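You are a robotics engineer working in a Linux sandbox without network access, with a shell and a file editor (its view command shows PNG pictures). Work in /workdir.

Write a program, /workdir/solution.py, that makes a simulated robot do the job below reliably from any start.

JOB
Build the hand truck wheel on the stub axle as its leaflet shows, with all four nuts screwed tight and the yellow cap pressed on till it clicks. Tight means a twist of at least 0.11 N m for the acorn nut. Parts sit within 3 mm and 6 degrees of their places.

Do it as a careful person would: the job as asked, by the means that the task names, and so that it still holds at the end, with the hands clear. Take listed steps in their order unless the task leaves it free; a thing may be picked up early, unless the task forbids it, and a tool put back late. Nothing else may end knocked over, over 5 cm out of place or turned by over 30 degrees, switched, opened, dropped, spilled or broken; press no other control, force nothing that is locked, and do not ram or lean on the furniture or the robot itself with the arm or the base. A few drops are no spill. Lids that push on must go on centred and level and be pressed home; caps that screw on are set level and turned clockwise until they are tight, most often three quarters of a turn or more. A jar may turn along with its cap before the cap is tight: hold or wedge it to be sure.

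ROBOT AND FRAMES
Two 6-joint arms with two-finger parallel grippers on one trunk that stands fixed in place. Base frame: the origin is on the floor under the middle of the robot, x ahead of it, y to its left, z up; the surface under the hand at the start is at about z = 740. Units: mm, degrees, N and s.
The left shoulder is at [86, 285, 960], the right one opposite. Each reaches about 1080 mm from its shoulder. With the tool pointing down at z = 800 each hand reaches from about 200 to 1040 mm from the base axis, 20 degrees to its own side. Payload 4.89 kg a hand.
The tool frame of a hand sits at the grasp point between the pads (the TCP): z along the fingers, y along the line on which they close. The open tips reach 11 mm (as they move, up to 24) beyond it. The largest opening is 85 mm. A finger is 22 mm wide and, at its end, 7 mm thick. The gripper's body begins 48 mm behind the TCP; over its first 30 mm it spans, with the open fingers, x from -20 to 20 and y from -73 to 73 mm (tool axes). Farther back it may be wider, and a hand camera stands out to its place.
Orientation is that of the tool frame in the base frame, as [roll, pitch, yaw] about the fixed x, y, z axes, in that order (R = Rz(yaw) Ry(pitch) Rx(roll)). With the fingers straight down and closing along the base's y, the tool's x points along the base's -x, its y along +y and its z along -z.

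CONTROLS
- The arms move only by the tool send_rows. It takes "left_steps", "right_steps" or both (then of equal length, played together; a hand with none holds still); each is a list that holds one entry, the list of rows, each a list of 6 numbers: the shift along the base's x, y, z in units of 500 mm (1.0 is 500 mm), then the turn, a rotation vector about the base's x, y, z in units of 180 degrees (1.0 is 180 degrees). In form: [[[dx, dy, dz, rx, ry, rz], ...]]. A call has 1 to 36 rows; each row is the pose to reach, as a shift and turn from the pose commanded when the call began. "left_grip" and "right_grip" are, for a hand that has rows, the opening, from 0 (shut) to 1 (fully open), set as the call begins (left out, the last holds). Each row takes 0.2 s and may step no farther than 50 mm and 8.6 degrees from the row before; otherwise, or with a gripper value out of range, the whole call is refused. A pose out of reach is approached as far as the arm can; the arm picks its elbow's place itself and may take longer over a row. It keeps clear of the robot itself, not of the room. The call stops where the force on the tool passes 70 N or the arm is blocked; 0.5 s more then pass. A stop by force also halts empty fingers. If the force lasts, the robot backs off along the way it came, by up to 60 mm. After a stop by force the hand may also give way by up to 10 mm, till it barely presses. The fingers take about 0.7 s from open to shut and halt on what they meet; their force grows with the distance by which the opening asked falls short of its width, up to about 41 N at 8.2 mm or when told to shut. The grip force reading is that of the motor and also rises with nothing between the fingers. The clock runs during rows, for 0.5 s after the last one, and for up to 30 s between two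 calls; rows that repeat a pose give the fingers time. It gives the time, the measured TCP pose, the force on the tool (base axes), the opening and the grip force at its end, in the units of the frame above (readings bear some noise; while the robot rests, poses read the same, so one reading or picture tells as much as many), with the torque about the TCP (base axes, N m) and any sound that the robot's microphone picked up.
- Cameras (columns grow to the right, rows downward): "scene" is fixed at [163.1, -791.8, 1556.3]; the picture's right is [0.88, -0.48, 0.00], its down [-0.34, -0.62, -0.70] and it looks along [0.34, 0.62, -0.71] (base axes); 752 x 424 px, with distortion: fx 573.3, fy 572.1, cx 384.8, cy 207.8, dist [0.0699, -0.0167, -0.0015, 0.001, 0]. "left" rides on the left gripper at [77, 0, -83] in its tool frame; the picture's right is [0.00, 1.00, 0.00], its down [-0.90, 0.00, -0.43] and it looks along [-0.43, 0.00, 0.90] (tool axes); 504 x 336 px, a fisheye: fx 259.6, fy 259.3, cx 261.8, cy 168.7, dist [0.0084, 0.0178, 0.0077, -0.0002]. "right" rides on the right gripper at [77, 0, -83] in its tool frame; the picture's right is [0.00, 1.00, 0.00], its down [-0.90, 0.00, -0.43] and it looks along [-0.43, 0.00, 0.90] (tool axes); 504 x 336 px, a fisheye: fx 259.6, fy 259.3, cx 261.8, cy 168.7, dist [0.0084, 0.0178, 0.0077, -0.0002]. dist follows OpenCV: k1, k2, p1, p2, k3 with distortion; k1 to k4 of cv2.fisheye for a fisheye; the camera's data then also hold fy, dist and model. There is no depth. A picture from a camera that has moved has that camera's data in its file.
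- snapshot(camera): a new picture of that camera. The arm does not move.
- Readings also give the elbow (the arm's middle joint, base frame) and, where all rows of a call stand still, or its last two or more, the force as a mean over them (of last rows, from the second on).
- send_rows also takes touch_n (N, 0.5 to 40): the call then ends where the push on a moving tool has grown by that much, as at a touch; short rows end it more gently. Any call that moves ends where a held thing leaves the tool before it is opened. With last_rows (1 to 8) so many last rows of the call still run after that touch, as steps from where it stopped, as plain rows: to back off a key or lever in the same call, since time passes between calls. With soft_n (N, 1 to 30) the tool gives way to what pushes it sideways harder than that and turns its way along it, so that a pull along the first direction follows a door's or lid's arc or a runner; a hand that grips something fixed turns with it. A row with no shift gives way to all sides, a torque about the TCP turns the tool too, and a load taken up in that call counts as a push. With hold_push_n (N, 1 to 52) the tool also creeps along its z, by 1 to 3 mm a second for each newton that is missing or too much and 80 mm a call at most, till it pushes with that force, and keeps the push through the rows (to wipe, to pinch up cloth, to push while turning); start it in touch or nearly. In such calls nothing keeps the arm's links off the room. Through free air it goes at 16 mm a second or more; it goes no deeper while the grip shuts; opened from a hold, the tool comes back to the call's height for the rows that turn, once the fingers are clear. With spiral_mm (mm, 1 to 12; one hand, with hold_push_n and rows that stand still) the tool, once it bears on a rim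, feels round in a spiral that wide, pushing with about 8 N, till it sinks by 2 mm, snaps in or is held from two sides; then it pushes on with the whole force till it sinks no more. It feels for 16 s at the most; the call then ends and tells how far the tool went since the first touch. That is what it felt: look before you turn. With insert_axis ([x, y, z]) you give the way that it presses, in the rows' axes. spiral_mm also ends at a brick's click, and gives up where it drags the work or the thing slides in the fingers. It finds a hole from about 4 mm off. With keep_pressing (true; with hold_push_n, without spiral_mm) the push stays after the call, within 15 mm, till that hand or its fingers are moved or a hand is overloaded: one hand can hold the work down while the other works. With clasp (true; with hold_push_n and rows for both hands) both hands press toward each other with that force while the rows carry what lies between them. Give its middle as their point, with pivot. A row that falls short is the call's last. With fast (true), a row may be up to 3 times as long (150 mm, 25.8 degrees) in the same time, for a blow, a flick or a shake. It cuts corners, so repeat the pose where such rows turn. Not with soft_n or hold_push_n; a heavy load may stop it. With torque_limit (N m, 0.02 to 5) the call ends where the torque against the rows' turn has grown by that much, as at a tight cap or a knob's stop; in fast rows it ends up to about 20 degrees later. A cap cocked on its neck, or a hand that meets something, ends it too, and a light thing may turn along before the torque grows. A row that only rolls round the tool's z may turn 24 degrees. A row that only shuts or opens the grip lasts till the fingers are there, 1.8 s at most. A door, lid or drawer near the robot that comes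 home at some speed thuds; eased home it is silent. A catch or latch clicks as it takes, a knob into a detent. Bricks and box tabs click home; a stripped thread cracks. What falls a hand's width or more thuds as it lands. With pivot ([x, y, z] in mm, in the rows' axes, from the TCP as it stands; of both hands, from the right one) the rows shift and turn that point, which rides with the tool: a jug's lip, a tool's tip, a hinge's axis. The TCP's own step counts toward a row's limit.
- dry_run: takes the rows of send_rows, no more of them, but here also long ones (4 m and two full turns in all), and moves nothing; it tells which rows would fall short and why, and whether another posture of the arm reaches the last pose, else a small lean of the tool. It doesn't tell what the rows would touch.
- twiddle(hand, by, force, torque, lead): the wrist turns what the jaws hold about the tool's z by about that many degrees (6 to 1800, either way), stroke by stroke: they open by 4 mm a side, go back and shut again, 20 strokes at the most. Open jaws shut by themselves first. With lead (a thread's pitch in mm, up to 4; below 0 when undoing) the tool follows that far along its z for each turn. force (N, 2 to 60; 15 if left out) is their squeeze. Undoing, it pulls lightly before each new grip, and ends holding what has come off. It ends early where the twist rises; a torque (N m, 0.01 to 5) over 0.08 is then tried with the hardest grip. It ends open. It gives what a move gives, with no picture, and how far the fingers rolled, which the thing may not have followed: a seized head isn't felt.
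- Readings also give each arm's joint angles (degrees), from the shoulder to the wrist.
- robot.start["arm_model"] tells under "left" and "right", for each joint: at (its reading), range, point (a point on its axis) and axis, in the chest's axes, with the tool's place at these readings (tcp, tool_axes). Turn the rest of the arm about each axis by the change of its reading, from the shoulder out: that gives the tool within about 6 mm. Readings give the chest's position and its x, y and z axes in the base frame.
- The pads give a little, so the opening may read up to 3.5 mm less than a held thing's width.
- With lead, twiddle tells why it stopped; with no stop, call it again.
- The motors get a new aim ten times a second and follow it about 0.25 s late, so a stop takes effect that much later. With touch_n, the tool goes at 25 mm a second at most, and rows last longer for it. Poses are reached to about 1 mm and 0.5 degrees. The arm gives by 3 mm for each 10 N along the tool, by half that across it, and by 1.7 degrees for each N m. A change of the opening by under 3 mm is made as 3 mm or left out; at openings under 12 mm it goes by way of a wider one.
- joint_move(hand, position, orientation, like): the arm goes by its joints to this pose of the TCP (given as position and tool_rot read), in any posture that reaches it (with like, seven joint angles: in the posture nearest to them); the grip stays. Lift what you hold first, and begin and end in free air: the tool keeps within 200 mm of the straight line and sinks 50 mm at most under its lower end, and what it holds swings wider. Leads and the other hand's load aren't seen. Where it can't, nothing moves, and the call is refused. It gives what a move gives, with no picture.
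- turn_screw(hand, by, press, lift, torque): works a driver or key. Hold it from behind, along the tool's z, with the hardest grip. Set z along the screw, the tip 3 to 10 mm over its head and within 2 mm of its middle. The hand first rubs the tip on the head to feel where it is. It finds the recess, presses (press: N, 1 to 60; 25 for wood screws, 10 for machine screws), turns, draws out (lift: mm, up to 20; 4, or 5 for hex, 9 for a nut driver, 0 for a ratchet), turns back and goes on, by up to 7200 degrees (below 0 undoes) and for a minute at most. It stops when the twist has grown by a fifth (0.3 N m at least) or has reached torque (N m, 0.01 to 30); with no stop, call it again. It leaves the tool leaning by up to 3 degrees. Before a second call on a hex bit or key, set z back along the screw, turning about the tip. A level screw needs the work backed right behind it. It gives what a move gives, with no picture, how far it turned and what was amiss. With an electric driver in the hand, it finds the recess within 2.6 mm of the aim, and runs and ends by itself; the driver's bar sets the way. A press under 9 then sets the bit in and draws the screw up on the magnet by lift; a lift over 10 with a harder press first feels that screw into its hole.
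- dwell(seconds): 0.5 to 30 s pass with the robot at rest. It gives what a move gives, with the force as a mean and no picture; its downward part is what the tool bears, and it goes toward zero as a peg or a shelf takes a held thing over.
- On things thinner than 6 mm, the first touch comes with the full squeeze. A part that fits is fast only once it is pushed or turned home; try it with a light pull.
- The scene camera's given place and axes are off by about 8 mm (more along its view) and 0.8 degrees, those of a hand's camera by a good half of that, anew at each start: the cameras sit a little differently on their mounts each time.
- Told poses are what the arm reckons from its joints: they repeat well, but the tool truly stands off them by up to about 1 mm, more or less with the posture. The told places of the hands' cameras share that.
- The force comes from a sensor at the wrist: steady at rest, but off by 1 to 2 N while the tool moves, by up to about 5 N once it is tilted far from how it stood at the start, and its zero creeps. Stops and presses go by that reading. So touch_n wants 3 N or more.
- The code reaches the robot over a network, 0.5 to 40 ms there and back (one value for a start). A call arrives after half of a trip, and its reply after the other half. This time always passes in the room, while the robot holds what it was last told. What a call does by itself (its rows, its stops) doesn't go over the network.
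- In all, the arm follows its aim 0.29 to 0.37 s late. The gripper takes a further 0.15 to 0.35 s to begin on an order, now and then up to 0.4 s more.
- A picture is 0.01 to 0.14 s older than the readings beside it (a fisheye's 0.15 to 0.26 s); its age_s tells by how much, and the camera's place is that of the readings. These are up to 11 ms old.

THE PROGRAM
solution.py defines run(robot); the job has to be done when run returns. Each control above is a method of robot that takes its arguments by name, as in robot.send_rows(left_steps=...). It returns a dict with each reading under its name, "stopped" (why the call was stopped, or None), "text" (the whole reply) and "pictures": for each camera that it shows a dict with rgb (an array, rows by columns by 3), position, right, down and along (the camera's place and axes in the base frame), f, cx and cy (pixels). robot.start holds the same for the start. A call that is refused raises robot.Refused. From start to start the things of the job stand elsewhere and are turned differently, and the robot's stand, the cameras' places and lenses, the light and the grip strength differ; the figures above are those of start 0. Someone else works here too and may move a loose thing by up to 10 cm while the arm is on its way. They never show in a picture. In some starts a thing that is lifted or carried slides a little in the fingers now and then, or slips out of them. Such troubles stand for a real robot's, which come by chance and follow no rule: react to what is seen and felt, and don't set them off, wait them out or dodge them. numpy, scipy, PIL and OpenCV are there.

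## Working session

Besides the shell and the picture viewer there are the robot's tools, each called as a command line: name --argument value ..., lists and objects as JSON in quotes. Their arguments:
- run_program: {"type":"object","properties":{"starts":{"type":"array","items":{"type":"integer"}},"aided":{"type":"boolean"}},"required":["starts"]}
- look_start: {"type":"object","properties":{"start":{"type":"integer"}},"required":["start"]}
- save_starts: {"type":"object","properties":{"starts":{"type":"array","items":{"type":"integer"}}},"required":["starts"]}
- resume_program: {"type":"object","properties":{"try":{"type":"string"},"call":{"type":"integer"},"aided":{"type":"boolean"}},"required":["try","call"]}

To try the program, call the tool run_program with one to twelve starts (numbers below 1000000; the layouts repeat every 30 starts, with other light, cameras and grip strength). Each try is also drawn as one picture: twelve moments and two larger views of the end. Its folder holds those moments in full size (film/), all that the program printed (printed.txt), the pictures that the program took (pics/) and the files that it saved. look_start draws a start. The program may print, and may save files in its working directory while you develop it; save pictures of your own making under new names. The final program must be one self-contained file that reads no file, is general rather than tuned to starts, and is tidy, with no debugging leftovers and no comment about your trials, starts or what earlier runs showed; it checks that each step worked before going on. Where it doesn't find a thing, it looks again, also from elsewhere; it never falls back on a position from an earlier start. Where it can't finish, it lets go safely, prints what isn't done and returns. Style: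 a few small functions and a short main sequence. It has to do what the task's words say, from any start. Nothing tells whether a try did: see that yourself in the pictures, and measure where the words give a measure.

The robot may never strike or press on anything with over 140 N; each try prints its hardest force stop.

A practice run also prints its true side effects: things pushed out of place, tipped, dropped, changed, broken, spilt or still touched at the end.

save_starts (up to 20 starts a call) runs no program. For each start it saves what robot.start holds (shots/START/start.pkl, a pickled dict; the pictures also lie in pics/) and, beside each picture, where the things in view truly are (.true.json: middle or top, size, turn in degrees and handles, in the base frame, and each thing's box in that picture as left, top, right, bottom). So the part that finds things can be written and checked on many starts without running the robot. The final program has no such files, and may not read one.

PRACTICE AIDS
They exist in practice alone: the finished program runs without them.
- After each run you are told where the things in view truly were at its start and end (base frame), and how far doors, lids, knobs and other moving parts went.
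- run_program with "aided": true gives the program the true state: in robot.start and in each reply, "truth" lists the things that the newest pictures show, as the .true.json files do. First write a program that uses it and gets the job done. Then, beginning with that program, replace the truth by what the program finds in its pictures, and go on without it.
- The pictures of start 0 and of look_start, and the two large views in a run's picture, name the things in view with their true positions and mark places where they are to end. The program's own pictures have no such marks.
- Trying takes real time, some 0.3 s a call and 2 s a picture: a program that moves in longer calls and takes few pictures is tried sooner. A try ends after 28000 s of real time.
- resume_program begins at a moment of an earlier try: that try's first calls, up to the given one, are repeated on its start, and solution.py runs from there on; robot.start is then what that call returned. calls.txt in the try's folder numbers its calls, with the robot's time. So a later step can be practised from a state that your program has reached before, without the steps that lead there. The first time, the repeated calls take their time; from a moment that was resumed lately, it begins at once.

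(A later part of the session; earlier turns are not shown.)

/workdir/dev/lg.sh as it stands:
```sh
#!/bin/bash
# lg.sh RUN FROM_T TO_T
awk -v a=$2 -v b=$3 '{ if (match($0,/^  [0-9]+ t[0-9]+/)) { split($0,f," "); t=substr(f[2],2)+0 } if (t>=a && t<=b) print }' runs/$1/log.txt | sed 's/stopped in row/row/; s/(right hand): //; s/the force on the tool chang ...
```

run_program --starts '[60,61,62,63,64,65,66,67]' --aided true

```text
start 60: the program ran to its end; ended at 658 s after 553 calls; force stops 0; side effects: none; picture: runs/022_start60/film.png
truly, at the start (base frame, mm): axle collar middle [702.0, -16.0, 748.0], turned 174.0 degrees; axle washer middle [730.0, -278.0, 755.0], turned -90.0 degrees; ball bearing middle [695.0, -86.0, 745.0], turned -16.0 degrees; wheel hub middle [365.0, -105.0, 766.0], turned 107.0 degrees; spacer sleeve middle [604.0, -504.0, 752.0], turned 86.0 degrees; ball bearing middle [875.0, -421.0, 745.0], turned 177.0 degrees; foam tire middle [651.0, 138.0, 766.0], turned -107.0 degrees; rim plate middle [433.0, -301.0, 746.0], turned 69.0 degrees; axle washer middle [730.0, -342.0, 755.0], turned -90.0 degrees; acorn nut middle [532.0, 345.0, 747.0], turned -119.0 degrees; acorn nut middle [647.0, 422.0, 747.0], turned -18.0 degrees; acorn nut middle [362.0, 109.0, 747.0], turned 2.0 degrees; acorn nut middle [773.0, 322.0, 747.0], turned -59.0 degrees; axle cap middle [595.0, -384.0, 751.0], turned -178.0 degrees; wheel leaflet middle [896.0, -114.0, 873.0], turned -88.0 degrees
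truly, at the end (base frame, mm): axle collar middle [565.0, -100.0, 762.0], turned 171.0 degrees; ball bearing middle [565.0, -100.0, 778.0], turned -15.0 degrees; wheel hub middle [344.0, -83.0, 766.0], turned 43.0 degrees; spacer sleeve middle [604.0, -504.0, 752.0], turned 86.0 degrees; ball bearing middle [875.0, -421.0, 745.0], turned 177.0 degrees; foam tire middle [651.0, 138.0, 766.0], turned -107.0 degrees; rim plate middle [433.0, -301.0, 746.0], turned 69.0 degrees; axle washer middle [730.0, -342.0, 755.0], turned -90.0 degrees; acorn nut middle [532.0, 345.0, 747.0], turned -119.0 degrees; acorn nut middle [647.0, 422.0, 747.0], turned -18.0 degrees; acorn nut middle [362.0, 109.0, 747.0], turned 2.0 degrees; acorn nut middle [773.0, 322.0, 747.0], turned -59.0 degrees; axle cap middle [595.0, -384.0, 751.0], turned -178.0 degrees; filter cover middle [540.0, 810.0, 773.0], turned -90.0 degrees
[106] DROP washer at [ 627. -166.  828.]
[182] DROP hub at [ 566. -100.  853.]
[221] no hub found
[238] there is no way to grip the hub
[298] no hub found
[325] there is no way to grip the hub
[375] no hub found
[395] there is no way to grip the hub
[432] no hub found
[452] there is no way to grip the hub
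[496] no hub found
[546] no hub found
[602] no hub found
[622] there is no way to grip the hub
[651] there is no way to grip the hub
[658] Not done: hub, sleeve, bearing, tire, rim, nut, nut, nut, nut, washer, cap

start 61: the program ran to its end; ended at 1370 s after 911 calls; force stops 0; side effects: none; picture: runs/022_start61/film.png
truly, at the start (base frame, mm): axle collar middle [442.0, -138.0, 748.0], turned -161.0 degrees; axle washer middle [775.0, -225.0, 755.0], turned -89.0 degrees; ball bearing middle [735.0, -91.0, 745.0], turned 113.0 degrees; wheel hub middle [408.0, -273.0, 766.0], turned -84.0 degrees; spacer sleeve middle [536.0, -77.0, 752.0], turned 79.0 degrees; ball bearing middle [710.0, -403.0, 745.0], turned 110.0 degrees; foam tire middle [473.0, 216.0, 766.0], turned 127.0 degrees; rim plate middle [629.0, -521.0, 746.0], turned -161.0 degrees; axle washer middle [780.0, -292.0, 755.0], turned -90.0 degrees; acorn nut middle [676.0, 230.0, 747.0], turned 22.0 degrees; acorn nut middle [755.0, 62.0, 747.0], turned 119.0 degrees; acorn nut middle [704.0, 287.0, 747.0], turned 159.0 degrees; acorn nut middle [704.0, 25.0, 747.0], turned 121.0 degrees; axle cap middle [723.0, -201.0, 751.0], turned -157.0 degrees; wheel leaflet middle [936.0, -44.0, 873.0], turned -92.0 degrees
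truly, at the end (base frame, mm): wheel hub middle [616.0, -50.0, 799.0], turned -90.0 degrees; foam tire middle [615.0, -51.0, 795.0], turned 97.0 degrees; rim plate middle [615.0, -51.0, 813.0], turned -91.0 degrees; axle washer middle [615.0, -50.0, 821.0], turned -19.0 degrees; acorn nut middle [643.0, -24.0, 821.0], turned -133.0 degrees; acorn nut middle [642.0, -77.0, 821.0], turned 46.0 degrees; acorn nut middle [588.0, -77.0, 821.0], turned -135.0 degrees; acorn nut middle [589.0, -23.0, 821.0], turned 75.0 degrees; axle cap middle [615.0, -50.0, 834.0], turned -93.0 degrees
[130] the fingers missed the bearing
[174] DROP nut at [718.  94. 808.]
[206] DROP nut at [620.  12. 819.]
[232] the nut slipped out of the fingers
[321] DROP sleeve at [615. -51. 853.]
[346] DROP bearing at [717. -35. 823.]
[423] the rim slipped out of the fingers
[448] DROP rim at [ 614. -260.  836.]
[498] the fingers missed the nut
[686] DROP nut at [636. 216. 786.]
[720] the nut slipped out of the fingers
[757] DROP nut at [580. 224. 754.]
[1067] the fingers missed the nut
[1094] the fingers missed the nut
[1317] DROP cap at [ 661. -116.  848.]
[1370] The wheel is built.

start 62: the program ran to its end; ended at 819 s after 672 calls; force stops 0; side effects: none; picture: runs/022_start62/film.png
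truly, at the start (base frame, mm): axle collar middle [599.0, -277.0, 748.0], turned 15.0 degrees; axle washer middle [880.0, -378.0, 755.0], turned -90.0 degrees; ball bearing middle [815.0, -318.0, 745.0], turned 140.0 degrees; wheel hub middle [607.0, -406.0, 766.0], turned 0.0 degrees; spacer sleeve middle [622.0, -575.0, 752.0], turned 148.0 degrees; ball bearing middle [956.0, -500.0, 745.0], turned 15.0 degrees; foam tire middle [516.0, -95.0, 766.0], turned 25.0 degrees; rim plate middle [809.0, -590.0, 746.0], turned -137.0 degrees; axle washer middle [876.0, -451.0, 755.0], turned -89.0 degrees; acorn nut middle [866.0, 84.0, 747.0], turned -110.0 degrees; acorn nut middle [501.0, 94.0, 747.0], turned -16.0 degrees; acorn nut middle [869.0, 225.0, 747.0], turned 168.0 degrees; acorn nut middle [731.0, 181.0, 747.0], turned -102.0 degrees; axle cap middle [1042.0, -518.0, 751.0], turned 20.0 degrees
truly, at the end (base frame, mm): axle collar middle [715.0, -200.0, 762.0], turned 159.0 degrees; axle washer middle [760.0, -269.0, 748.0], turned -81.0 degrees; ball bearing middle [715.0, -200.0, 778.0], turned -153.0 degrees; wheel hub middle [582.0, -732.0, 766.0], turned 155.0 degrees; spacer sleeve middle [622.0, -575.0, 752.0], turned 148.0 degrees; ball bearing middle [956.0, -500.0, 745.0], turned 15.0 degrees; foam tire middle [516.0, -152.0, 766.0], turned 26.0 degrees; rim plate middle [809.0, -590.0, 746.0], turned -137.0 degrees; acorn nut middle [866.0, 84.0, 747.0], turned -110.0 degrees; acorn nut middle [501.0, 94.0, 747.0], turned -16.0 degrees; acorn nut middle [869.0, 225.0, 747.0], turned 168.0 degrees; acorn nut middle [731.0, 181.0, 747.0], turned -102.0 degrees; axle cap middle [1042.0, -518.0, 751.0], turned 20.0 degrees; filter cover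 middle [690.0, 710.0, 773.0], turned -90.0 degrees
[86] DROP collar at [ 714. -200.  853.]
[138] DROP washer at [ 714. -200.  856.]
[190] DROP bearing at [ 731. -219.  853.]
[247] DROP hub at [ 714. -200.  853.]
[289] no hub found
[335] no hub found
[375] no hub found
[421] no hub found
[462] no hub found
[508] no hub found
[548] no hub found
[593] no hub found
[633] no hub found
[679] no hub found
[719] no hub found
[771] no hub found
[811] no hub found
[818] Not done: hub, sleeve, bearing, tire, rim, nut, nut, nut, nut, washer, cap

start 63: the program ran to its end; ended at 1912 s after 1347 calls; force stops 0; side effects: none; picture: runs/022_start63/film.png
truly, at the start (base frame, mm): axle collar middle [358.0, -427.0, 748.0], turned 57.0 degrees; axle washer middle [730.0, -328.0, 755.0], turned -90.0 degrees; ball bearing middle [461.0, -365.0, 745.0], turned 61.0 degrees; wheel hub middle [680.0, -99.0, 766.0], turned -25.0 degrees; spacer sleeve middle [603.0, -326.0, 752.0], turned -102.0 degrees; ball bearing middle [703.0, -226.0, 745.0], turned 75.0 degrees; foam tire middle [502.0, 134.0, 766.0], turned 71.0 degrees; rim plate middle [561.0, -549.0, 746.0], turned 94.0 degrees; axle washer middle [730.0, -392.0, 755.0], turned -90.0 degrees; acorn nut middle [570.0, 344.0, 747.0], turned -176.0 degrees; acorn nut middle [696.0, 138.0, 747.0], turned -29.0 degrees; acorn nut middle [676.0, 265.0, 747.0], turned 46.0 degrees; acorn nut middle [581.0, 299.0, 747.0], turned -124.0 degrees; axle cap middle [450.0, -180.0, 751.0], turned 23.0 degrees; wheel leaflet middle [891.0, -208.0, 873.0], turned -88.0 degrees
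truly, at the end (base frame, mm): wheel hub middle [564.0, -151.0, 799.0], turned -95.0 degrees; spacer sleeve middle [565.0, -150.0, 796.0], turned -130.0 degrees; ball bearing middle [565.0, -150.0, 814.0], turned -70.0 degrees; foam tire middle [563.0, -151.0, 795.0], turned -31.0 degrees; rim plate middle [564.0, -150.0, 813.0], turned 175.0 degrees; axle washer middle [730.0, -392.0, 755.0], turned -90.0 degrees; acorn nut middle [421.0, 274.0, 747.0], turned 80.0 degrees; acorn nut middle [540.0, -121.0, 821.0], turned -50.0 degrees; acorn nut middle [593.0, -126.0, 821.0], turned -140.0 degrees; acorn nut middle [535.0, -175.0, 821.0], turned -169.0 degrees; axle cap middle [355.0, -125.0, 751.0], turned 23.0 degrees; filter cover middle [540.0, 760.0, 773.0], turned -90.0 degrees
[111] DROP collar at [ 486. -161.  849.]
[155] no collar found
[237] DROP washer at [ 585. -173.  855.]
[287] the bearing slipped out of the fingers
[357] DROP nut at [ 753. -223.  808.]
[381] DROP nut at [ 667. -294.  814.]
[420] the fingers met something over the nut
[435] the fingers missed the washer
[462] DROP hub at [ 621. -123.  853.]
[514] DROP sleeve at [ 564. -151.  853.]
[556] no sleeve found
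[622] the bearing slipped out of the fingers
[644] DROP bearing at [ 567. -175.  853.]
[696] the tire slipped out of the fingers
[753] DROP rim at [ 565. -152.  853.]
[780] the nut slipped out of the fingers
[957] the fingers missed the nut
[973] the nut slipped out of the fingers
[1158] the nut slipped out of the fingers
[1183] the fingers missed the nut
[1198] the fingers missed the nut
[1211] the fingers missed the nut
[1226] the fingers missed the nut
[1260] the fingers missed the nut
[1281] the fingers missed the nut
[1301] the fingers missed the nut
[1321] DROP nut at [516. 276. 814.]
[1345] the fingers missed the nut
[1360] the fingers missed the nut
[1552] the fingers missed the nut
[1576] the fingers missed the nut
[1612] the fingers missed the nut
[1641] the fingers missed the nut
[1671] the fingers missed the nut
[1696] the fingers missed the nut
[1722] the fingers missed the nut
[1750] the fingers missed the nut
[1780] the fingers missed the nut
[1806] the fingers missed the nut
[1835] the fingers missed the nut
[1876] the fingers missed the nut
[1904] the fingers missed the nut
[1912] Not done: nut, washer, cap

start 64: the program ran to its end; ended at 1259 s after 858 calls; force stops 0; side effects: none; picture: runs/022_start64/film.png
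truly, at the start (base frame, mm): axle collar middle [725.0, -155.0, 748.0], turned -173.0 degrees; axle washer middle [780.0, -378.0, 755.0], turned -90.0 degrees; ball bearing middle [730.0, -293.0, 745.0], turned 157.0 degrees; wheel hub middle [508.0, -297.0, 766.0], turned -78.0 degrees; spacer sleeve middle [749.0, -209.0, 752.0], turned 83.0 degrees; ball bearing middle [681.0, -414.0, 745.0], turned 143.0 degrees; foam tire middle [454.0, -20.0, 766.0], turned 174.0 degrees; rim plate middle [517.0, -518.0, 746.0], turned -5.0 degrees; axle washer middle [780.0, -442.0, 755.0], turned -90.0 degrees; acorn nut middle [680.0, -95.0, 747.0], turned -126.0 degrees; acorn nut middle [867.0, 113.0, 747.0], turned 99.0 degrees; acorn nut middle [705.0, 121.0, 747.0], turned 68.0 degrees; acorn nut middle [550.0, 135.0, 747.0], turned 38.0 degrees; axle cap middle [643.0, -327.0, 751.0], turned -140.0 degrees; wheel leaflet middle [944.0, -184.0, 873.0], turned -89.0 degrees
truly, at the end (base frame, mm): axle washer middle [615.0, -199.0, 821.0], turned -22.0 degrees; wheel hub middle [615.0, -199.0, 799.0], turned -92.0 degrees; ball bearing middle [615.0, -199.0, 814.0], turned 148.0 degrees; foam tire middle [616.0, -198.0, 795.0], turned 172.0 degrees; rim plate middle [615.0, -199.0, 813.0], turned 89.0 degrees; acorn nut middle [589.0, -171.0, 821.0], turned 164.0 degrees; acorn nut middle [641.0, -226.0, 821.0], turned -18.0 degrees; acorn nut middle [643.0, -173.0, 821.0], turned -167.0 degrees; acorn nut middle [587.0, -224.0, 821.0], turned 106.0 degrees; axle cap middle [615.0, -200.0, 834.0], turned -134.0 degrees
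[233] DROP sleeve at [ 614. -200.  853.]
[333] DROP rim at [ 614. -199.  853.]
[388] no rim found
[440] DROP nut at [673.   0. 814.]
[648] the nut slipped out of the fingers
[683] DROP nut at [579. 150. 754.]
[1013] DROP nut at [800.  76. 808.]
[1259] The wheel is built.

start 65: the program ran to its end; ended at 1148 s after 898 calls; force stops 0; side effects: none; picture: runs/022_start65/film.png
truly, at the start (base frame, mm): axle collar middle [435.0, -79.0, 748.0], turned -43.0 degrees; axle washer middle [730.0, -278.0, 755.0], turned -90.0 degrees; ball bearing middle [735.0, -145.0, 745.0], turned -15.0 degrees; wheel hub middle [403.0, -243.0, 766.0], turned -129.0 degrees; spacer sleeve middle [528.0, -426.0, 752.0], turned -7.0 degrees; ball bearing middle [740.0, -476.0, 745.0], turned -108.0 degrees; foam tire middle [584.0, 151.0, 766.0], turned -146.0 degrees; rim plate middle [477.0, -564.0, 746.0], turned 100.0 degrees; axle washer middle [728.0, -334.0, 755.0], turned -93.0 degrees; acorn nut middle [386.0, -14.0, 747.0], turned -88.0 degrees; acorn nut middle [392.0, 325.0, 747.0], turned 159.0 degrees; acorn nut middle [647.0, 333.0, 747.0], turned -39.0 degrees; acorn nut middle [802.0, 297.0, 747.0], turned -56.0 degrees; axle cap middle [634.0, -312.0, 751.0], turned 168.0 degrees; wheel leaflet middle [895.0, -179.0, 873.0], turned -92.0 degrees
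truly, at the end (base frame, mm): axle washer middle [730.0, -278.0, 755.0], turned -90.0 degrees; wheel hub middle [565.0, -101.0, 799.0], turned -103.0 degrees; ball bearing middle [565.0, -100.0, 814.0], turned -103.0 degrees; foam tire middle [566.0, -101.0, 795.0], turned -154.0 degrees; rim plate middle [565.0, -101.0, 813.0], turned 167.0 degrees; acorn nut middle [545.0, -69.0, 829.0], turned 14.0 degrees; acorn nut middle [533.0, -121.0, 821.0], turned -175.0 degrees; acorn nut middle [597.0, -81.0, 821.0], turned -147.0 degrees; acorn nut middle [529.0, -90.0, 817.0], turned 79.0 degrees; axle cap middle [634.0, -312.0, 751.0], turned 168.0 degrees; filter cover middle [540.0, 810.0, 773.0], turned -90.0 degrees
[78] DROP collar at [522. -93. 853.]
[151] DROP bearing at [ 590. -106.  853.]
[200] DROP hub at [ 566. -100.  853.]
[222] the sleeve slipped out of the fingers
[264] DROP sleeve at [ 565. -100.  853.]
[314] DROP tire at [571.  -2. 853.]
[413] DROP nut at [541. -58. 853.]
[626] DROP nut at [ 537. -127.  853.]
[676] DROP nut at [356. 350. 754.]
[709] DROP nut at [364. 352. 787.]
[868] there is no way to grip the nut
[879] there is no way to grip the nut
[884] there is no way to grip the nut
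[909] the nut does not go on
[928] there is no way to grip the nut
[937] there is no way to grip the nut
[960] there is no way to grip the nut
[984] there is no way to grip the nut
[993] there is no way to grip the nut
[1003] there is no way to grip the nut
[1077] no nut found
[1094] there is no way to grip the nut
[1125] there is no way to grip the nut
[1142] there is no way to grip the nut
[1148] Not done: nut, nut, washer, cap

start 66: the program ran to its end; ended at 1139 s after 886 calls; force stops 0; side effects: none; picture: runs/022_start66/film.png
truly, at the start (base frame, mm): axle collar middle [738.0, -163.0, 748.0], turned 140.0 degrees; axle washer middle [780.0, -328.0, 755.0], turned -90.0 degrees; ball bearing middle [600.0, -243.0, 745.0], turned -100.0 degrees; wheel hub middle [462.0, -235.0, 766.0], turned 93.0 degrees; spacer sleeve middle [661.0, -233.0, 752.0], turned 118.0 degrees; ball bearing middle [794.0, -562.0, 745.0], turned -72.0 degrees; foam tire middle [659.0, 17.0, 766.0], turned -59.0 degrees; rim plate middle [649.0, -370.0, 746.0], turned -121.0 degrees; axle washer middle [775.0, -389.0, 755.0], turned -94.0 degrees; acorn nut middle [422.0, -71.0, 747.0], turned -148.0 degrees; acorn nut middle [853.0, 288.0, 747.0], turned -170.0 degrees; acorn nut middle [936.0, 187.0, 747.0], turned -103.0 degrees; acorn nut middle [587.0, 185.0, 747.0], turned 4.0 degrees; axle cap middle [700.0, -491.0, 751.0], turned 122.0 degrees
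truly, at the end (base frame, mm): axle collar middle [615.0, -150.0, 762.0], turned -22.0 degrees; axle washer middle [690.0, -202.0, 741.0], turned -77.0 degrees; ball bearing middle [615.0, -150.0, 778.0], turned -99.0 degrees; wheel hub middle [457.0, -399.0, 766.0], turned 1.0 degrees; spacer sleeve middle [615.0, -150.0, 796.0], turned -79.0 degrees; ball bearing middle [428.0, -373.0, 780.0], turned -118.0 degrees; foam tire middle [615.0, -149.0, 774.0], turned 46.0 degrees; rim plate middle [649.0, -370.0, 746.0], turned -121.0 degrees; acorn nut middle [422.0, -71.0, 747.0], turned -148.0 degrees; acorn nut middle [853.0, 288.0, 747.0], turned -170.0 degrees; acorn nut middle [936.0, 187.0, 747.0], turned -103.0 degrees; acorn nut middle [587.0, 185.0, 747.0], turned 4.0 degrees; axle cap middle [700.0, -491.0, 751.0], turned 122.0 degrees; filter cover middle [590.0, 760.0, 773.0], turned -90.0 degrees
[80] DROP collar at [ 616. -149.  853.]
[175] DROP washer at [ 616. -149.  853.]
[250] the fingers met something over the washer
[264] the fingers met something over the washer
[270] there is no way to grip the washer
[280] the fingers met something over the washer
[289] the fingers met something over the washer
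[294] there is no way to grip the washer
[300] there is no way to grip the washer
[306] there is no way to grip the washer
[311] there is no way to grip the washer
[320] the fingers met something over the washer
[330] the fingers met something over the washer
[339] the fingers met something over the washer
[380] DROP sleeve at [ 616. -149.  853.]
[478] no bearing found
[514] the fingers met something over the washer
[524] the fingers met something over the washer
[534] the fingers met something over the washer
[539] there is no way to grip the washer
[548] the fingers met something over the washer
[558] the fingers met something over the washer
[569] the fingers met something over the washer
[573] there is no way to grip the washer
[578] there is no way to grip the washer
[584] there is no way to grip the washer
[596] the fingers met something over the washer
[604] there is no way to grip the washer
[618] the fingers missed the washer
[651] the tire does not go on
[656] DROP tire at [431.  76. 754.]
[696] the tire does not go on
[736] the tire does not go on
[780] the tire is not in its place
[817] the tire does not go on
[855] the tire is not in its place
[889] the tire is not in its place
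[924] the tire is not in its place
[958] the tire is not in its place
[993] the tire is not in its place
[1029] the tire is not in its place
[1064] the tire is not in its place
[1100] the tire is not in its place
[1134] the tire is not in its place
[1139] Not done: tire, rim, nut, nut, nut, nut, washer, cap

start 67: the program ran to its end; ended at 1259 s after 819 calls; force stops 0; side effects: none; picture: runs/022_start67/film.png
truly, at the start (base frame, mm): axle collar middle [761.0, 27.0, 748.0], turned 93.0 degrees; axle washer middle [780.0, -328.0, 755.0], turned -90.0 degrees; ball bearing middle [501.0, -220.0, 745.0], turned 19.0 degrees; wheel hub middle [609.0, -350.0, 766.0], turned -75.0 degrees; spacer sleeve middle [778.0, -232.0, 752.0], turned -137.0 degrees; ball bearing middle [725.0, -444.0, 745.0], turned 166.0 degrees; foam tire middle [846.0, 286.0, 766.0], turned 143.0 degrees; rim plate middle [676.0, -622.0, 746.0], turned 145.0 degrees; axle washer middle [780.0, -392.0, 755.0], turned -90.0 degrees; acorn nut middle [472.0, -154.0, 747.0], turned 151.0 degrees; acorn nut middle [726.0, 72.0, 747.0], turned -131.0 degrees; acorn nut middle [482.0, 214.0, 747.0], turned 40.0 degrees; acorn nut middle [611.0, 198.0, 747.0], turned 155.0 degrees; axle cap middle [694.0, -54.0, 751.0], turned 28.0 degrees; wheel leaflet middle [919.0, -157.0, 873.0], turned -88.0 degrees
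truly, at the end (base frame, mm): axle washer middle [615.0, -150.0, 821.0], turned -21.0 degrees; wheel hub middle [615.0, -150.0, 799.0], turned -91.0 degrees; foam tire middle [615.0, -150.0, 795.0], turned 53.0 degrees; rim plate middle [616.0, -150.0, 813.0], turned 178.0 degrees; acorn nut middle [642.0, -177.0, 821.0], turned -138.0 degrees; acorn nut middle [589.0, -122.0, 821.0], turned -104.0 degrees; acorn nut middle [588.0, -176.0, 821.0], turned 169.0 degrees; acorn nut middle [643.0, -123.0, 821.0], turned 165.0 degrees; axle cap middle [615.0, -150.0, 834.0], turned 8.0 degrees
[135] DROP bearing at [ 614. -150.  853.]
[159] DROP cap at [754.   0. 808.]
[206] DROP nut at [ 404. -100.  810.]
[264] DROP sleeve at [ 614. -150.  853.]
[423] DROP rim at [ 663. -528.  780.]
[498] DROP nut at [579.  15. 833.]
[532] DROP nut at [629. 175. 781.]
[730] DROP nut at [484. 215. 787.]
[1260] The wheel is built.
```

```bash
cd /workdir; for f in runs/0{14,15,16,17,18,19,20,21,22}_*/log.txt; do grep -B3 "slipped" $f | grep -v "^--" | sed 's/stopped in row/row/; s/(right hand): //; s/np.float64//g; s/array//g' | grep "left the tool\|slipped" | sed 's/F\[.*q\[[^]]*\]//' | cut -c1-130 | sed "s|^|$(basename $(dirname $f)) |"; done | grep -v '!!!'
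```

```text
016_start32   179 t308 r go.travel 28  p[846.3  76.2 809.4] F[ 0.9  1.  -0.6] Tz-0.12 gap0.0 row 7 the held thing left the tool; the commanded
016_start32   447 t829 l go.travel 29  p[741.2  90.7 803.5] F[ 0.7 -2.1  1.7] Tz-0.22 gap0.0 row 28 (left hand): the held thing left the tool;
016_start33   73 t123 r go.travel 15  p[ 638.3 -228.9  842.5] F[-0.3  0.1 -0.2] Tz-0.01 gap0.0 row 9 the held thing left the tool; the command
016_start33   379 t675 l go.travel 29  p[480.5 319.8 775.5] F[1.1 1.5 2.4] Tz-0.14 gap0.0 row 29 (left hand): the held thing left the tool; th
016_start38   559 t1022 r go.travel 21  p[409.  289.7 809.9] F[-0.5 -0.5  0.1] Tz-0.13 gap0.0 row 16 the held thing left the tool; the command
018_start59   193 t239 r go.travel 18  p[ 661.7 -286.6  848.6]  row 11 the held thing left the tool; the commanded  
018_start59   351 t494 r go.travel 20  p[570.5 -55.6 865.4]  row 15 the held thing left the tool; the commanded thud 
018_start59   448 t658 r go.travel 27  p[ 596.2 -156.2  881.5]  row 3 the held thing left the tool; the commanded   
018_start59   477 t691 r go.travel 24  p[ 596.5 -158.4  881.3]  row 3 the held thing left the tool; the commanded   
018_start59   749 t1134 r go.travel 18  p[ 746.4 -316.1  826.3]  row 9 the held thing left the tool; the commanded   
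018_start59   806 t1184 r go.travel 34  p[ 874.8 -364.2  940.7]  row 6 the held thing left the tool; the commanded  thud 
020_start43   110 t130 r go.travel 15  p[ 536.  -182.3  879.9]  row 12 the held thing left the tool; the commanded  
020_start43   583 t861 r go.travel 22  p[538.8  60.9 830.3]  row 12 the held thing left the tool; the commanded  
020_start46   112 t131 r go.travel 19  p[ 594.1 -524.2  836.2]  row 5 the held thing left the tool; the commanded   
020_start48   225 t304 r go.travel 24  p[514.1  18.4 776.5]  row 24 the held thing left the tool; the commanded  
020_start49   121 t145 r go.travel 21  p[ 656.1 -395.8  834.7]  row 11 the held thing left the tool; the commanded  
020_start49   362 t472 r slip_on.lower 23 {'touch_n': 7} p[567.6 -75.8 875.6]  row 8 the held thing left the tool; the commanded   
020_start49   383 t500 r go.travel 11  p[ 655.2 -151.7  900.2]  row 4 the held thing left the tool; the commanded   
021_start30   188 t232 r go.travel 14  p[560.3  21.1 903.7]  row 7 the held thing left the tool; the commanded   
021_start36   519 t812 r go.travel 15  p[721.1 -16.6 843.9]  row 7 the held thing left the tool; the commanded   
021_start42   180 t243 r go.travel 13  p[ 488.3 -191.2  872.5]  row 9 the held thing left the tool; the commanded   
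021_start56   322 t462 r go.travel 25  p[725.4 137.  811.5]  row 11 the held thing left the tool; the commanded  
021_start57   163 t201 r go.travel 12  p[631.6 -94.3 872.8]  row 8 the held thing left the tool; the commanded   
021_start57   200 t244 r go.travel 18  p[ 692.8 -339.6  834.4]  row 6 the held thing left the tool; the commanded   
021_start57   404 t557 r go.travel 16  p[580.5 109.7 854.5]  row 8 the held thing left the tool; the commanded   
022_start61   186 t232 r travel 23  p[627.7 103.9 837.7]  row 5 the held thing left the tool; the commanded   
022_start61   329 t423 r travel 21  p[ 615.  -278.3  832.3]  row 12 the held thing left the tool; the commanded  
022_start61   518 t720 l travel 35  p[598.5 205.9 809.6]  row 3 (left hand): the held thing left the tool; the commanded p  
022_start63   225 t287 r travel 13  p[ 578.6 -159.5  879.7]  row 11 the held thing left the tool; the commanded thud 
022_start63   499 t622 r travel 15  p[ 594.1 -240.1  863.9]  row 10 the held thing left the tool; the commanded  
022_start63   560 t696 r travel 17  p[500.5  34.7 862.5]  row 5 the held thing left the tool; the commanded   
022_start63   620 t780 r travel 28  p[615.4 131.1 783.2]  row 28 the held thing left the tool; the commanded  
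022_start63   733 t973 r travel 8  p[558.4 253.5 834.1]  row 5 the held thing left the tool; the commanded   
022_start63   836 t1158 l travel 27  p[539.6 292.  818.1]  row 26 (left hand): the held thing left the tool; the commanded   
022_start64   484 t648 l travel 26  p[636.6 -11.9 838.4]  row 13 (left hand): the held thing left the tool; the commanded   
022_start65   194 t222 r travel 16  p[ 542.7 -298.6  839.4]  row 8 the held thing left the tool; the commanded   
```

```bash
cd /workdir; dev/lg.sh 022_start66 340 480 175 | grep -v "go.travel 1 " | head -90
```

```text
  297 t341 r travel 2  p[ 678.7 -204.8  866.3] F[ 0.  -0.2 -1.1] Tz-0.03 gap43.1 q[6, 41, 73, 91, 86, 9]   
  298 t343 r travel 9 {'fast': True, 'grip': 85} p[ 462.7 -233.5  869. ] F[-0.2  0.7  0.1] Tz-0.01 gap85.1 q[7, 6, 128, 134, 90, 7]   
  300 t345 r look_at.spin 4  p[ 462.9 -233.4  868.8] F[ 0.4  0.2 -0.1] Tz0.0 gap85.1 q[7, 6, 128, 134, 90, 97]   
 MEASURE #301 merit 37.4 sharp 1.52 hub c[ 463.23 -234.33  766.47] tilt 0.0 yaw 2.9 dir -180 | err [1.23 0.67 0.47] true tilt 0 yaw 93.0
 MEASURE #301 merit 20.7 sharp 0.81 rim c[ 463.41 -234.55  743.66] tilt 0.0 yaw -0.7 dir -180 | err [-185.59  135.45   -2.34] true tilt 0 yaw -121.0
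 FIT recognise #301 moved [-0.  0.  0.] turned [0. 0. 0.] len 2982 sharp 1.52 hub c[ 463.23 -234.33  766.5 ] tilt 0.0 yaw 2.9 dir -180 | err [1.23 0.67 0.5 ] true tilt 0 yaw 9
TAKE hub [ 463.23 -234.33  766.5 ] aside=False
  303 t349 r travel 5 {'fast': True, 'grip': 60} p[ 463.2 -234.4  824.3] F[-0.3  0.5  0.2] Tz0.0 gap60.5 q[7, 11, 131, 142, 90, 94]   
  304 t351 r take.lower 7 {'touch_n': 6} p[ 463.5 -234.5  799. ] F[-0.2  0.5  0.4] Tz-0.01 gap60.5 q[7, 15, 132, 147, 90, 94]   
  305 t353 r take.grip 1 {'grip': 0} p[ 463.2 -234.5  798.9] F[-1.2  0.   2.4] Tz0.0 gap40.9 q[7, 15, 132, 147, 90, 94]   
  307 t356 r travel 13  p[ 615.8 -148.6  911.4] F[-0.1 -0.2 -2.7] Tz-0.01 gap40.9 q[14, 23, 98, 121, 90, 103]   
 FIT aim #308 moved [ 0.98 -1.22  0.23] turned [-0.54 -0.07  0.45] len 0 sharp 0 hub c[ 616.91 -149.57  879.23] tilt 0.6 yaw -89.5 dir -55 | err [0.91 0.43 0.23] true tilt 0 y
  309 t357 r aim 1  p[ 614.8 -148.3  911.7] F[ 0.2  0.5 -2.6] Tz0.0 gap40.9 q[14, 23, 97, 120, 90, 104]   
  310 t362 r slip_on.lower 22 {'touch_n': 7} p[ 614.7 -148.5  831.7] F[-0.2 -0.4  2.8] Tz-0.01 gap40.9 q[13, 29, 102, 131, 90, 104]   
  311 t364 r mount.grip 1 {'grip': 50} p[ 614.5 -148.5  831.7] F[ 0.  -0.5  0.6] Tz0.0 gap50.7 q[13, 29, 102, 131, 89, 104]   
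  313 t365 r travel 1  p[ 614.7 -148.7  872.5] F[ 0.1  0.4 -0.3] Tz-0.01 gap50.7 q[13, 26, 100, 126, 90, 104]   
  314 t367 r travel 6 {'fast': True, 'grip': 85} p[ 616.1 -148.3  914.8] F[-0.4  0.1 -0.5] Tz-0.03 gap85.1 q[14, 23, 97, 120, 90, 104]   
 FIT is_on #315 moved [-0.18  0.18 -1.44] turned [-0.27  0.1  -0.14] len 1382 sharp 1.60 hub c[ 615.57 -148.63  798.06] tilt 0.3 yaw -0.1 dir -109 | err [ 0.57  0.37 -0.94] tr
==== mount (Step(kind='sleeve', seat=44, entry=98, ledge=79, drive=0.0, stud=None),) call 315 t367 washer[ 671. -204.]0.00 tire[666.  19.]0.91 rim[ 650. -367.]0.91 nut[586. 18
EXAMINE sleeve [ 663.25 -236.45  751.  ] 0.88 for sleeve
  317 t369 r travel 7 {'fast': True, 'grip': 85} p[ 663.5 -236.2  872.9] F[0.2 0.5 0. ] Tz0.0 gap85.1 q[5, 27, 97, 124, 90, 140]   
  319 t371 r look_at.spin 4  p[ 663.4 -235.9  873.1] F[0.3 0.6 0.4] Tz0.0 gap85.1 q[5, 27, 98, 125, 90, 49]   
 MEASURE #320 merit 16.8 sharp 1.49 sleeve c[ 660.9  -233.97  752.09] tilt 0.0 yaw 0.4 dir -180 | err [0.9  1.03 0.09] true tilt 0 yaw 114.0
 MEASURE #320 merit 20.2 sharp 1.05 cap c[ 661.67 -231.51  749.3 ] tilt 180.0 yaw -179.6 dir -180 | err [-38.33 259.49  -1.7 ] true tilt 0 yaw 122.0
 FIT recognise #320 moved [-0.01 -0.02  0.  ] turned [0.   0.   0.02] len 430 sharp 1.49 sleeve c[ 660.89 -233.99  752.  ] tilt 0.0 yaw 0.4 dir -180 | err [0.89 1.01 0.  ] tru
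TAKE sleeve [ 660.89 -233.99  752.  ] aside=False
  322 t374 r travel 7 {'fast': True, 'grip': 42} p[ 661.2 -234.   797.4] F[-0.3  0.1  0.3] Tz0.0 gap42.0 q[5, 34, 101, 134, 90, 94]   
  323 t376 r take.lower 7 {'touch_n': 6} p[ 660.9 -234.   771.9] F[0.2 0.  0.3] Tz0.0 gap42.0 q[5, 36, 101, 137, 90, 94]   
  324 t377 r take.grip 1 {'grip': 0} p[ 660.9 -234.   771.9] F[-0.1 -0.1  0.4] Tz0.01 gap21.3 q[5, 36, 101, 137, 90, 94]   
  326 t379 r travel 6  p[ 642.4 -200.4  884.8] F[ 0.3  0.  -1.1] Tz-0.01 gap21.3 q[8, 25, 98, 124, 90, 98]   
  327 t380 r travel 3 {'grip': 35} p[ 615.9 -149.   885.2] F[ 0.9 -0.1 -0.1] Tz0.0 gap35.6 q[14, 25, 99, 124, 90, 104]   
DROP sleeve [ 615.83 -148.97  853.15] [([570.0, -303.0, 751.0], 90)]
!!! DROP sleeve at [ 616. -149.  853.]
  330 t383 r recover.grip 1 {'grip': 33} p[ 615.7 -149.1  884.8] F[ 0.4  0.1 -0.3] Tz-0.01 gap32.5 q[14, 25, 99, 124, 90, 104]   
  332 t386 r travel 5 {'fast': True, 'grip': 85} p[ 615.7 -149.1  867.8] F[0.3 0.7 0.2] Tz-0.01 gap85.1 q[14, 26, 100, 126, 90, 104]   
 FIT match #333 moved [0.05 0.42 0.  ] turned [0. 0. 0.] len 347 sharp 1.82 (([ 615.76, -148.51,  773.  ]), (0.2), ([615.0, -149.0, 799.0], 0.0))
 WHEEL #333 True [ 615.76 -148.51  740.  ] yaw 0.2 ([615.0, -149.0, 799.0], 0.0)
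 FIT is_on #333 moved [ 0.32  0.37 -0.02] turned [-1.07  0.67  0.  ] len 279 sharp 1.06 sleeve c[ 616.16 -148.34  795.98] tilt 1.3 yaw 0.2 dir -122 | err [ 46.16 154.66  44.98
  335 t387 r travel 1  p[ 615.5 -149.2  898.6] F[-0.3  0.  -0.6] Tz-0.01 gap85.1 q[14, 24, 98, 122, 90, 104]   
  336 t389 r travel 6 {'fast': True, 'grip': 85} p[ 616.  -149.1  930.2] F[ 0.1  0.3 -0.6] Tz-0.01 gap85.1 q[14, 22, 96, 118, 90, 104]   
  338 t390 r look_at.spin 4  p[ 615.8 -149.1  930.1] F[ 0.1 -0.1 -0.1] Tz-0.01 gap85.1 q[13, 22, 96, 118, 90, 13]   
EXAMINE sleeve [ 569.83 -302.97  751.  ] 0.93 for sleeve
  341 t394 r travel 9 {'fast': True, 'grip': 85} p[ 569.1 -302.4  823.2] F[-0.3  0.4 -0.1] Tz0.0 gap85.1 q[-2, 20, 118, 138, 90, 43]   
  343 t395 r look_at.spin 4  p[ 569.5 -302.8  823.3] F[-0.4 -0.1 -0.1] Tz0.0 gap85.1 q[-2, 20, 118, 138, 90, -47]   
 MEASURE #344 merit 14.7 sharp 1.43 sleeve c[ 570.88 -300.95  751.98] tilt 87.9 yaw 102.6 dir -124 | err [0.88 2.05 0.98] true tilt 90 yaw 146.0
 MEASURE #344 merit 10.2 sharp 1.08 cap c[ 572.25 -300.22  751.64] tilt 84.4 yaw -86.4 dir 143 | err [-127.75  190.78    0.64] true tilt 0 yaw 122.0
 FIT recognise #344 moved [ 0.35 -0.14  0.  ] turned [ 0.   -0.    1.47] len 420 sharp 1.39 sleeve c[ 570.98 -300.91  751.5 ] tilt 90.0 yaw 147.0 dir -123 | err [0.98 2.09 0.5
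TAKE sleeve [ 570.98 -300.91  751.5 ] aside=False
  346 t399 r travel 9 {'fast': True, 'grip': 43} p[ 571.6 -300.7  789.9] F[0.4 0.3 0.3] Tz0.01 gap43.7 q[-2, 24, 119, 143, 90, 31]   
  347 t401 r take.lower 7 {'touch_n': 6} p[ 571.1 -300.9  765.4] F[-0.4  0.7 -0.1] Tz0.0 gap43.7 q[-2, 27, 120, 147, 90, 31]   
  348 t403 r take.grip 1 {'grip': 0} p[ 571.1 -300.8  765.4] F[-0.1  0.4 -0.2] Tz0.0 gap24.1 q[-2, 27, 120, 147, 90, 31]   
  350 t406 r travel 11  p[ 480.7 -323.8  779.9] F[-0.3  0.1 -0.6] Tz-0.01 gap24.1 q[-5, 17, 135, 152, 90, -5]   
  351 t408 r let_go.lower 5 {'touch_n': 4} p[ 480.8 -323.9  765.3] F[-0.1 -0.2  0.6] Tz0.0 gap24.1 q[-5, 19, 135, 155, 90, -5] row 5 TOUCH   
  352 t409 r let_go.grip 1 {'grip': 38} p[ 480.8 -323.9  765.3] F[-0.1  0.2  0.4] Tz0.0 gap37.5 q[-5, 19, 135, 155, 90, -5]   
EXAMINE sleeve [ 480.73 -323.85  751.9 ] 1.00 for sleeve
  354 t411 r travel 2  p[ 480.2 -323.9  819. ] F[ 0.2  0.4 -0.9] Tz-0.02 gap37.5 q[-5, 11, 133, 144, 90, -5]   
  355 t413 r travel 9 {'fast': True, 'grip': 85} p[ 481.  -323.9  824.5] F[ 0.1  0.5 -0.2] Tz-0.02 gap85.1 q[-5, 10, 133, 143, 90, -95]   
  357 t414 r look_at.spin 4  p[ 480.9 -323.9  824.6] F[ 0.   0.  -0.4] Tz-0.02 gap85.1 q[-5, 10, 133, 142, 90, -5]   
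 MEASURE #358 merit 13.9 sharp 1.36 sleeve c[ 481.29 -322.43  750.67] tilt 84.3 yaw 119.3 dir -88 | err [ 1.29  1.57 -0.33] true tilt 90 yaw -180.0
 MEASURE #358 merit 9.7 sharp 0.97 cap c[ 484.07 -321.19  751.37] tilt 85.9 yaw 53.6 dir -69 | err [-215.93  169.81    0.37] true tilt 0 yaw 122.0
 FIT recognise #358 moved [-0.37 -0.71  0.  ] turned [-0.  -0.  -0.8] len 338 sharp 1.27 sleeve c[ 481.08 -323.08  751.5 ] tilt 90.0 yaw -179.0 dir -89 | err [1.08 0.92 0.5 ] 
TAKE sleeve [ 481.08 -323.08  751.5 ] aside=False
  360 t418 r travel 9 {'fast': True, 'grip': 42} p[ 481.  -312.2  792.8] F[0.3 3.1 0.4] Tz-0.02 gap42.0 q[10, 21, 129, 145, 115, 100]   
  361 t420 r take.lower 7 {'touch_n': 6} p[ 481.  -312.5  768.3] F[ 0.5  2.8 -0.4] Tz-0.02 gap42.0 q[10, 24, 129, 150, 115, 100]   
  362 t422 r take.grip 1 {'grip': 0} p[ 481.  -312.5  768.4] F[0.3 2.4 0.2] Tz-0.04 gap21.3 q[10, 24, 129, 150, 115, 100]   
  364 t427 r travel 21  p[ 471.7 -388.5  777.1] F[ 1.1 -4.3  2.1] Tz0.37 gap21.3 q[-51, 29, 147, 138, 32, 48]   
  365 t428 r let_go.lower 5 {'touch_n': 4} p[ 472.5 -389.   763.5] F[ 0.3 -4.2  2.3] Tz0.25 gap21.3 q[-51, 32, 146, 142, 32, 48] row 5 TOUCH   
  366 t430 r let_go.grip 1 {'grip': 37} p[ 472.5 -389.1  763.4] F[ 0.2 -4.   1.9] Tz0.24 gap36.4 q[-51, 32, 146, 142, 32, 48]   
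EXAMINE sleeve [ 480.4  -373.9   752.84] 1.00 for sleeve
  368 t431 r travel 2  p[ 471.9 -389.1  835.2] F[ 0.3 -4.3  1.6] Tz0.28 gap36.4 q[-51, 15, 146, 124, 32, 48]   
  369 t434 r travel 15 {'fast': True, 'grip': 85} p[ 480.9 -373.4  825.3] F[-0.3  0.   0. ] Tz0.0 gap85.1 q[-12, 9, 134, 143, 90, -57]   
  371 t436 r look_at.spin 4  p[ 480.9 -373.5  825.3] F[ 0.  -0.2  0.3] Tz-0.01 gap85.1 q[-12, 9, 134, 143, 90, 33]   
 MEASURE #372 merit 19.2 sharp 1.54 sleeve c[ 481.7  -372.95  752.98] tilt 0.0 yaw -2.8 dir -180 | err [0.7  1.05 0.98] true tilt 0 yaw 172.0
 MEASURE #372 merit 19.0 sharp 0.92 cap c[ 481.36 -372.89  754.75] tilt 180.0 yaw 179.7 dir 180 | err [-218.64  118.11    3.75] true tilt 0 yaw 122.0
 FIT recognise #372 moved [0.31 0.03 0.  ] turned [ 0.    0.   -0.31] len 544 sharp 1.53 sleeve c[ 482.01 -372.92  752.  ] tilt 0.0 yaw -3.1 dir -180 | err [1.01 1.08 0.  ] tr
TAKE sleeve [ 482.01 -372.92  752.  ] aside=False
  374 t440 r travel 8 {'fast': True, 'grip': 42} p[ 482.2 -373.   797. ] F[0.2 0.3 0.1] Tz0.01 gap42.0 q[-12, 13, 135, 148, 90, 96]   
  375 t442 r take.lower 7 {'touch_n': 6} p[ 482.1 -372.9  771.8] F[ 0.3  0.  -0.2] Tz-0.01 gap42.0 q[-12, 18, 136, 153, 90, 96]   
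  376 t443 r take.grip 1 {'grip': 0} p[ 482.1 -372.9  771.8] F[0.2 0.  0.8] Tz0.0 gap22.4 q[-12, 18, 136, 153, 90, 96]   
  378 t448 r travel 20  p[ 615.8 -149.1  884.4] F[-0.3 -0.1  0. ] Tz0.0 gap22.4 q[13, 25, 99, 124, 90, 13]   
 FIT aim #379 moved [0.74 0.11 0.71] turned [-0.08  0.86  0.  ] len 0 sharp 0 sleeve c[ 616.65 -148.87  865.31] tilt 1.1 yaw 0.1 dir 168 | err [0.65 1.13 1.31] true tilt 1 yaw
  380 t449 r aim 1  p[ 614.3 -149.8  884.3] F[ 0.  -0.1 -0.7] Tz-0.01 gap22.4 q[14, 24, 100, 125, 90, 14]   
  381 t452 r slip_on.lower 14 {'touch_n': 7} p[ 614.7 -149.5  843.7] F[-0.8 -0.1  4.2] Tz0.0 gap22.4 q[14, 28, 102, 130, 90, 14]   
  382 t454 r mount.grip 1 {'grip': 32} p[ 614.7 -149.6  843.8] F[ 0.1 -0.1  0. ] Tz0.01 gap31.6 q[14, 28, 102, 131, 90, 14]   
  384 t454 r travel 1  p[ 614.4 -149.5  867.9] F[ 0.3 -0.3 -0.5] Tz-0.01 gap31.6 q[14, 26, 101, 127, 90, 14]   
  385 t456 r travel 5 {'fast': True, 'grip': 85} p[ 615.8 -148.8  868.1] F[-0.4  0.3 -0.5] Tz-0.03 gap84.8 q[14, 26, 100, 127, 90, 13]   
 FIT match #386 moved [-0.39  0.79  0.  ] turned [ 0.    0.   -0.04] len 346 sharp 2.07 (([ 615.32, -148.14,  773.  ]), (0.3), ([615.0, -149.0, 799.0], 0.0))
 WHEEL #386 True [ 615.32 -148.14  740.  ] yaw 0.3 ([615.0, -149.0, 799.0], 0.0)
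 FIT is_on #386 moved [ 0.29 -0.16  0.37] turned [-0.16  0.86  0.  ] len 272 sharp 1.24 sleeve c[ 616.18 -149.06  796.37] tilt 0.9 yaw 0.3 dir -169 | err [1.18 0.94 0.37] true
==== mount (Step(kind='bearing', seat=68, entry=98, ledge=79, drive=0.0, stud=None),) call 386 t456 tire[666.  19.]0.91 rim[ 650. -367.]0.91 nut[586. 189.]0.92 nut[852. 289.]0
```

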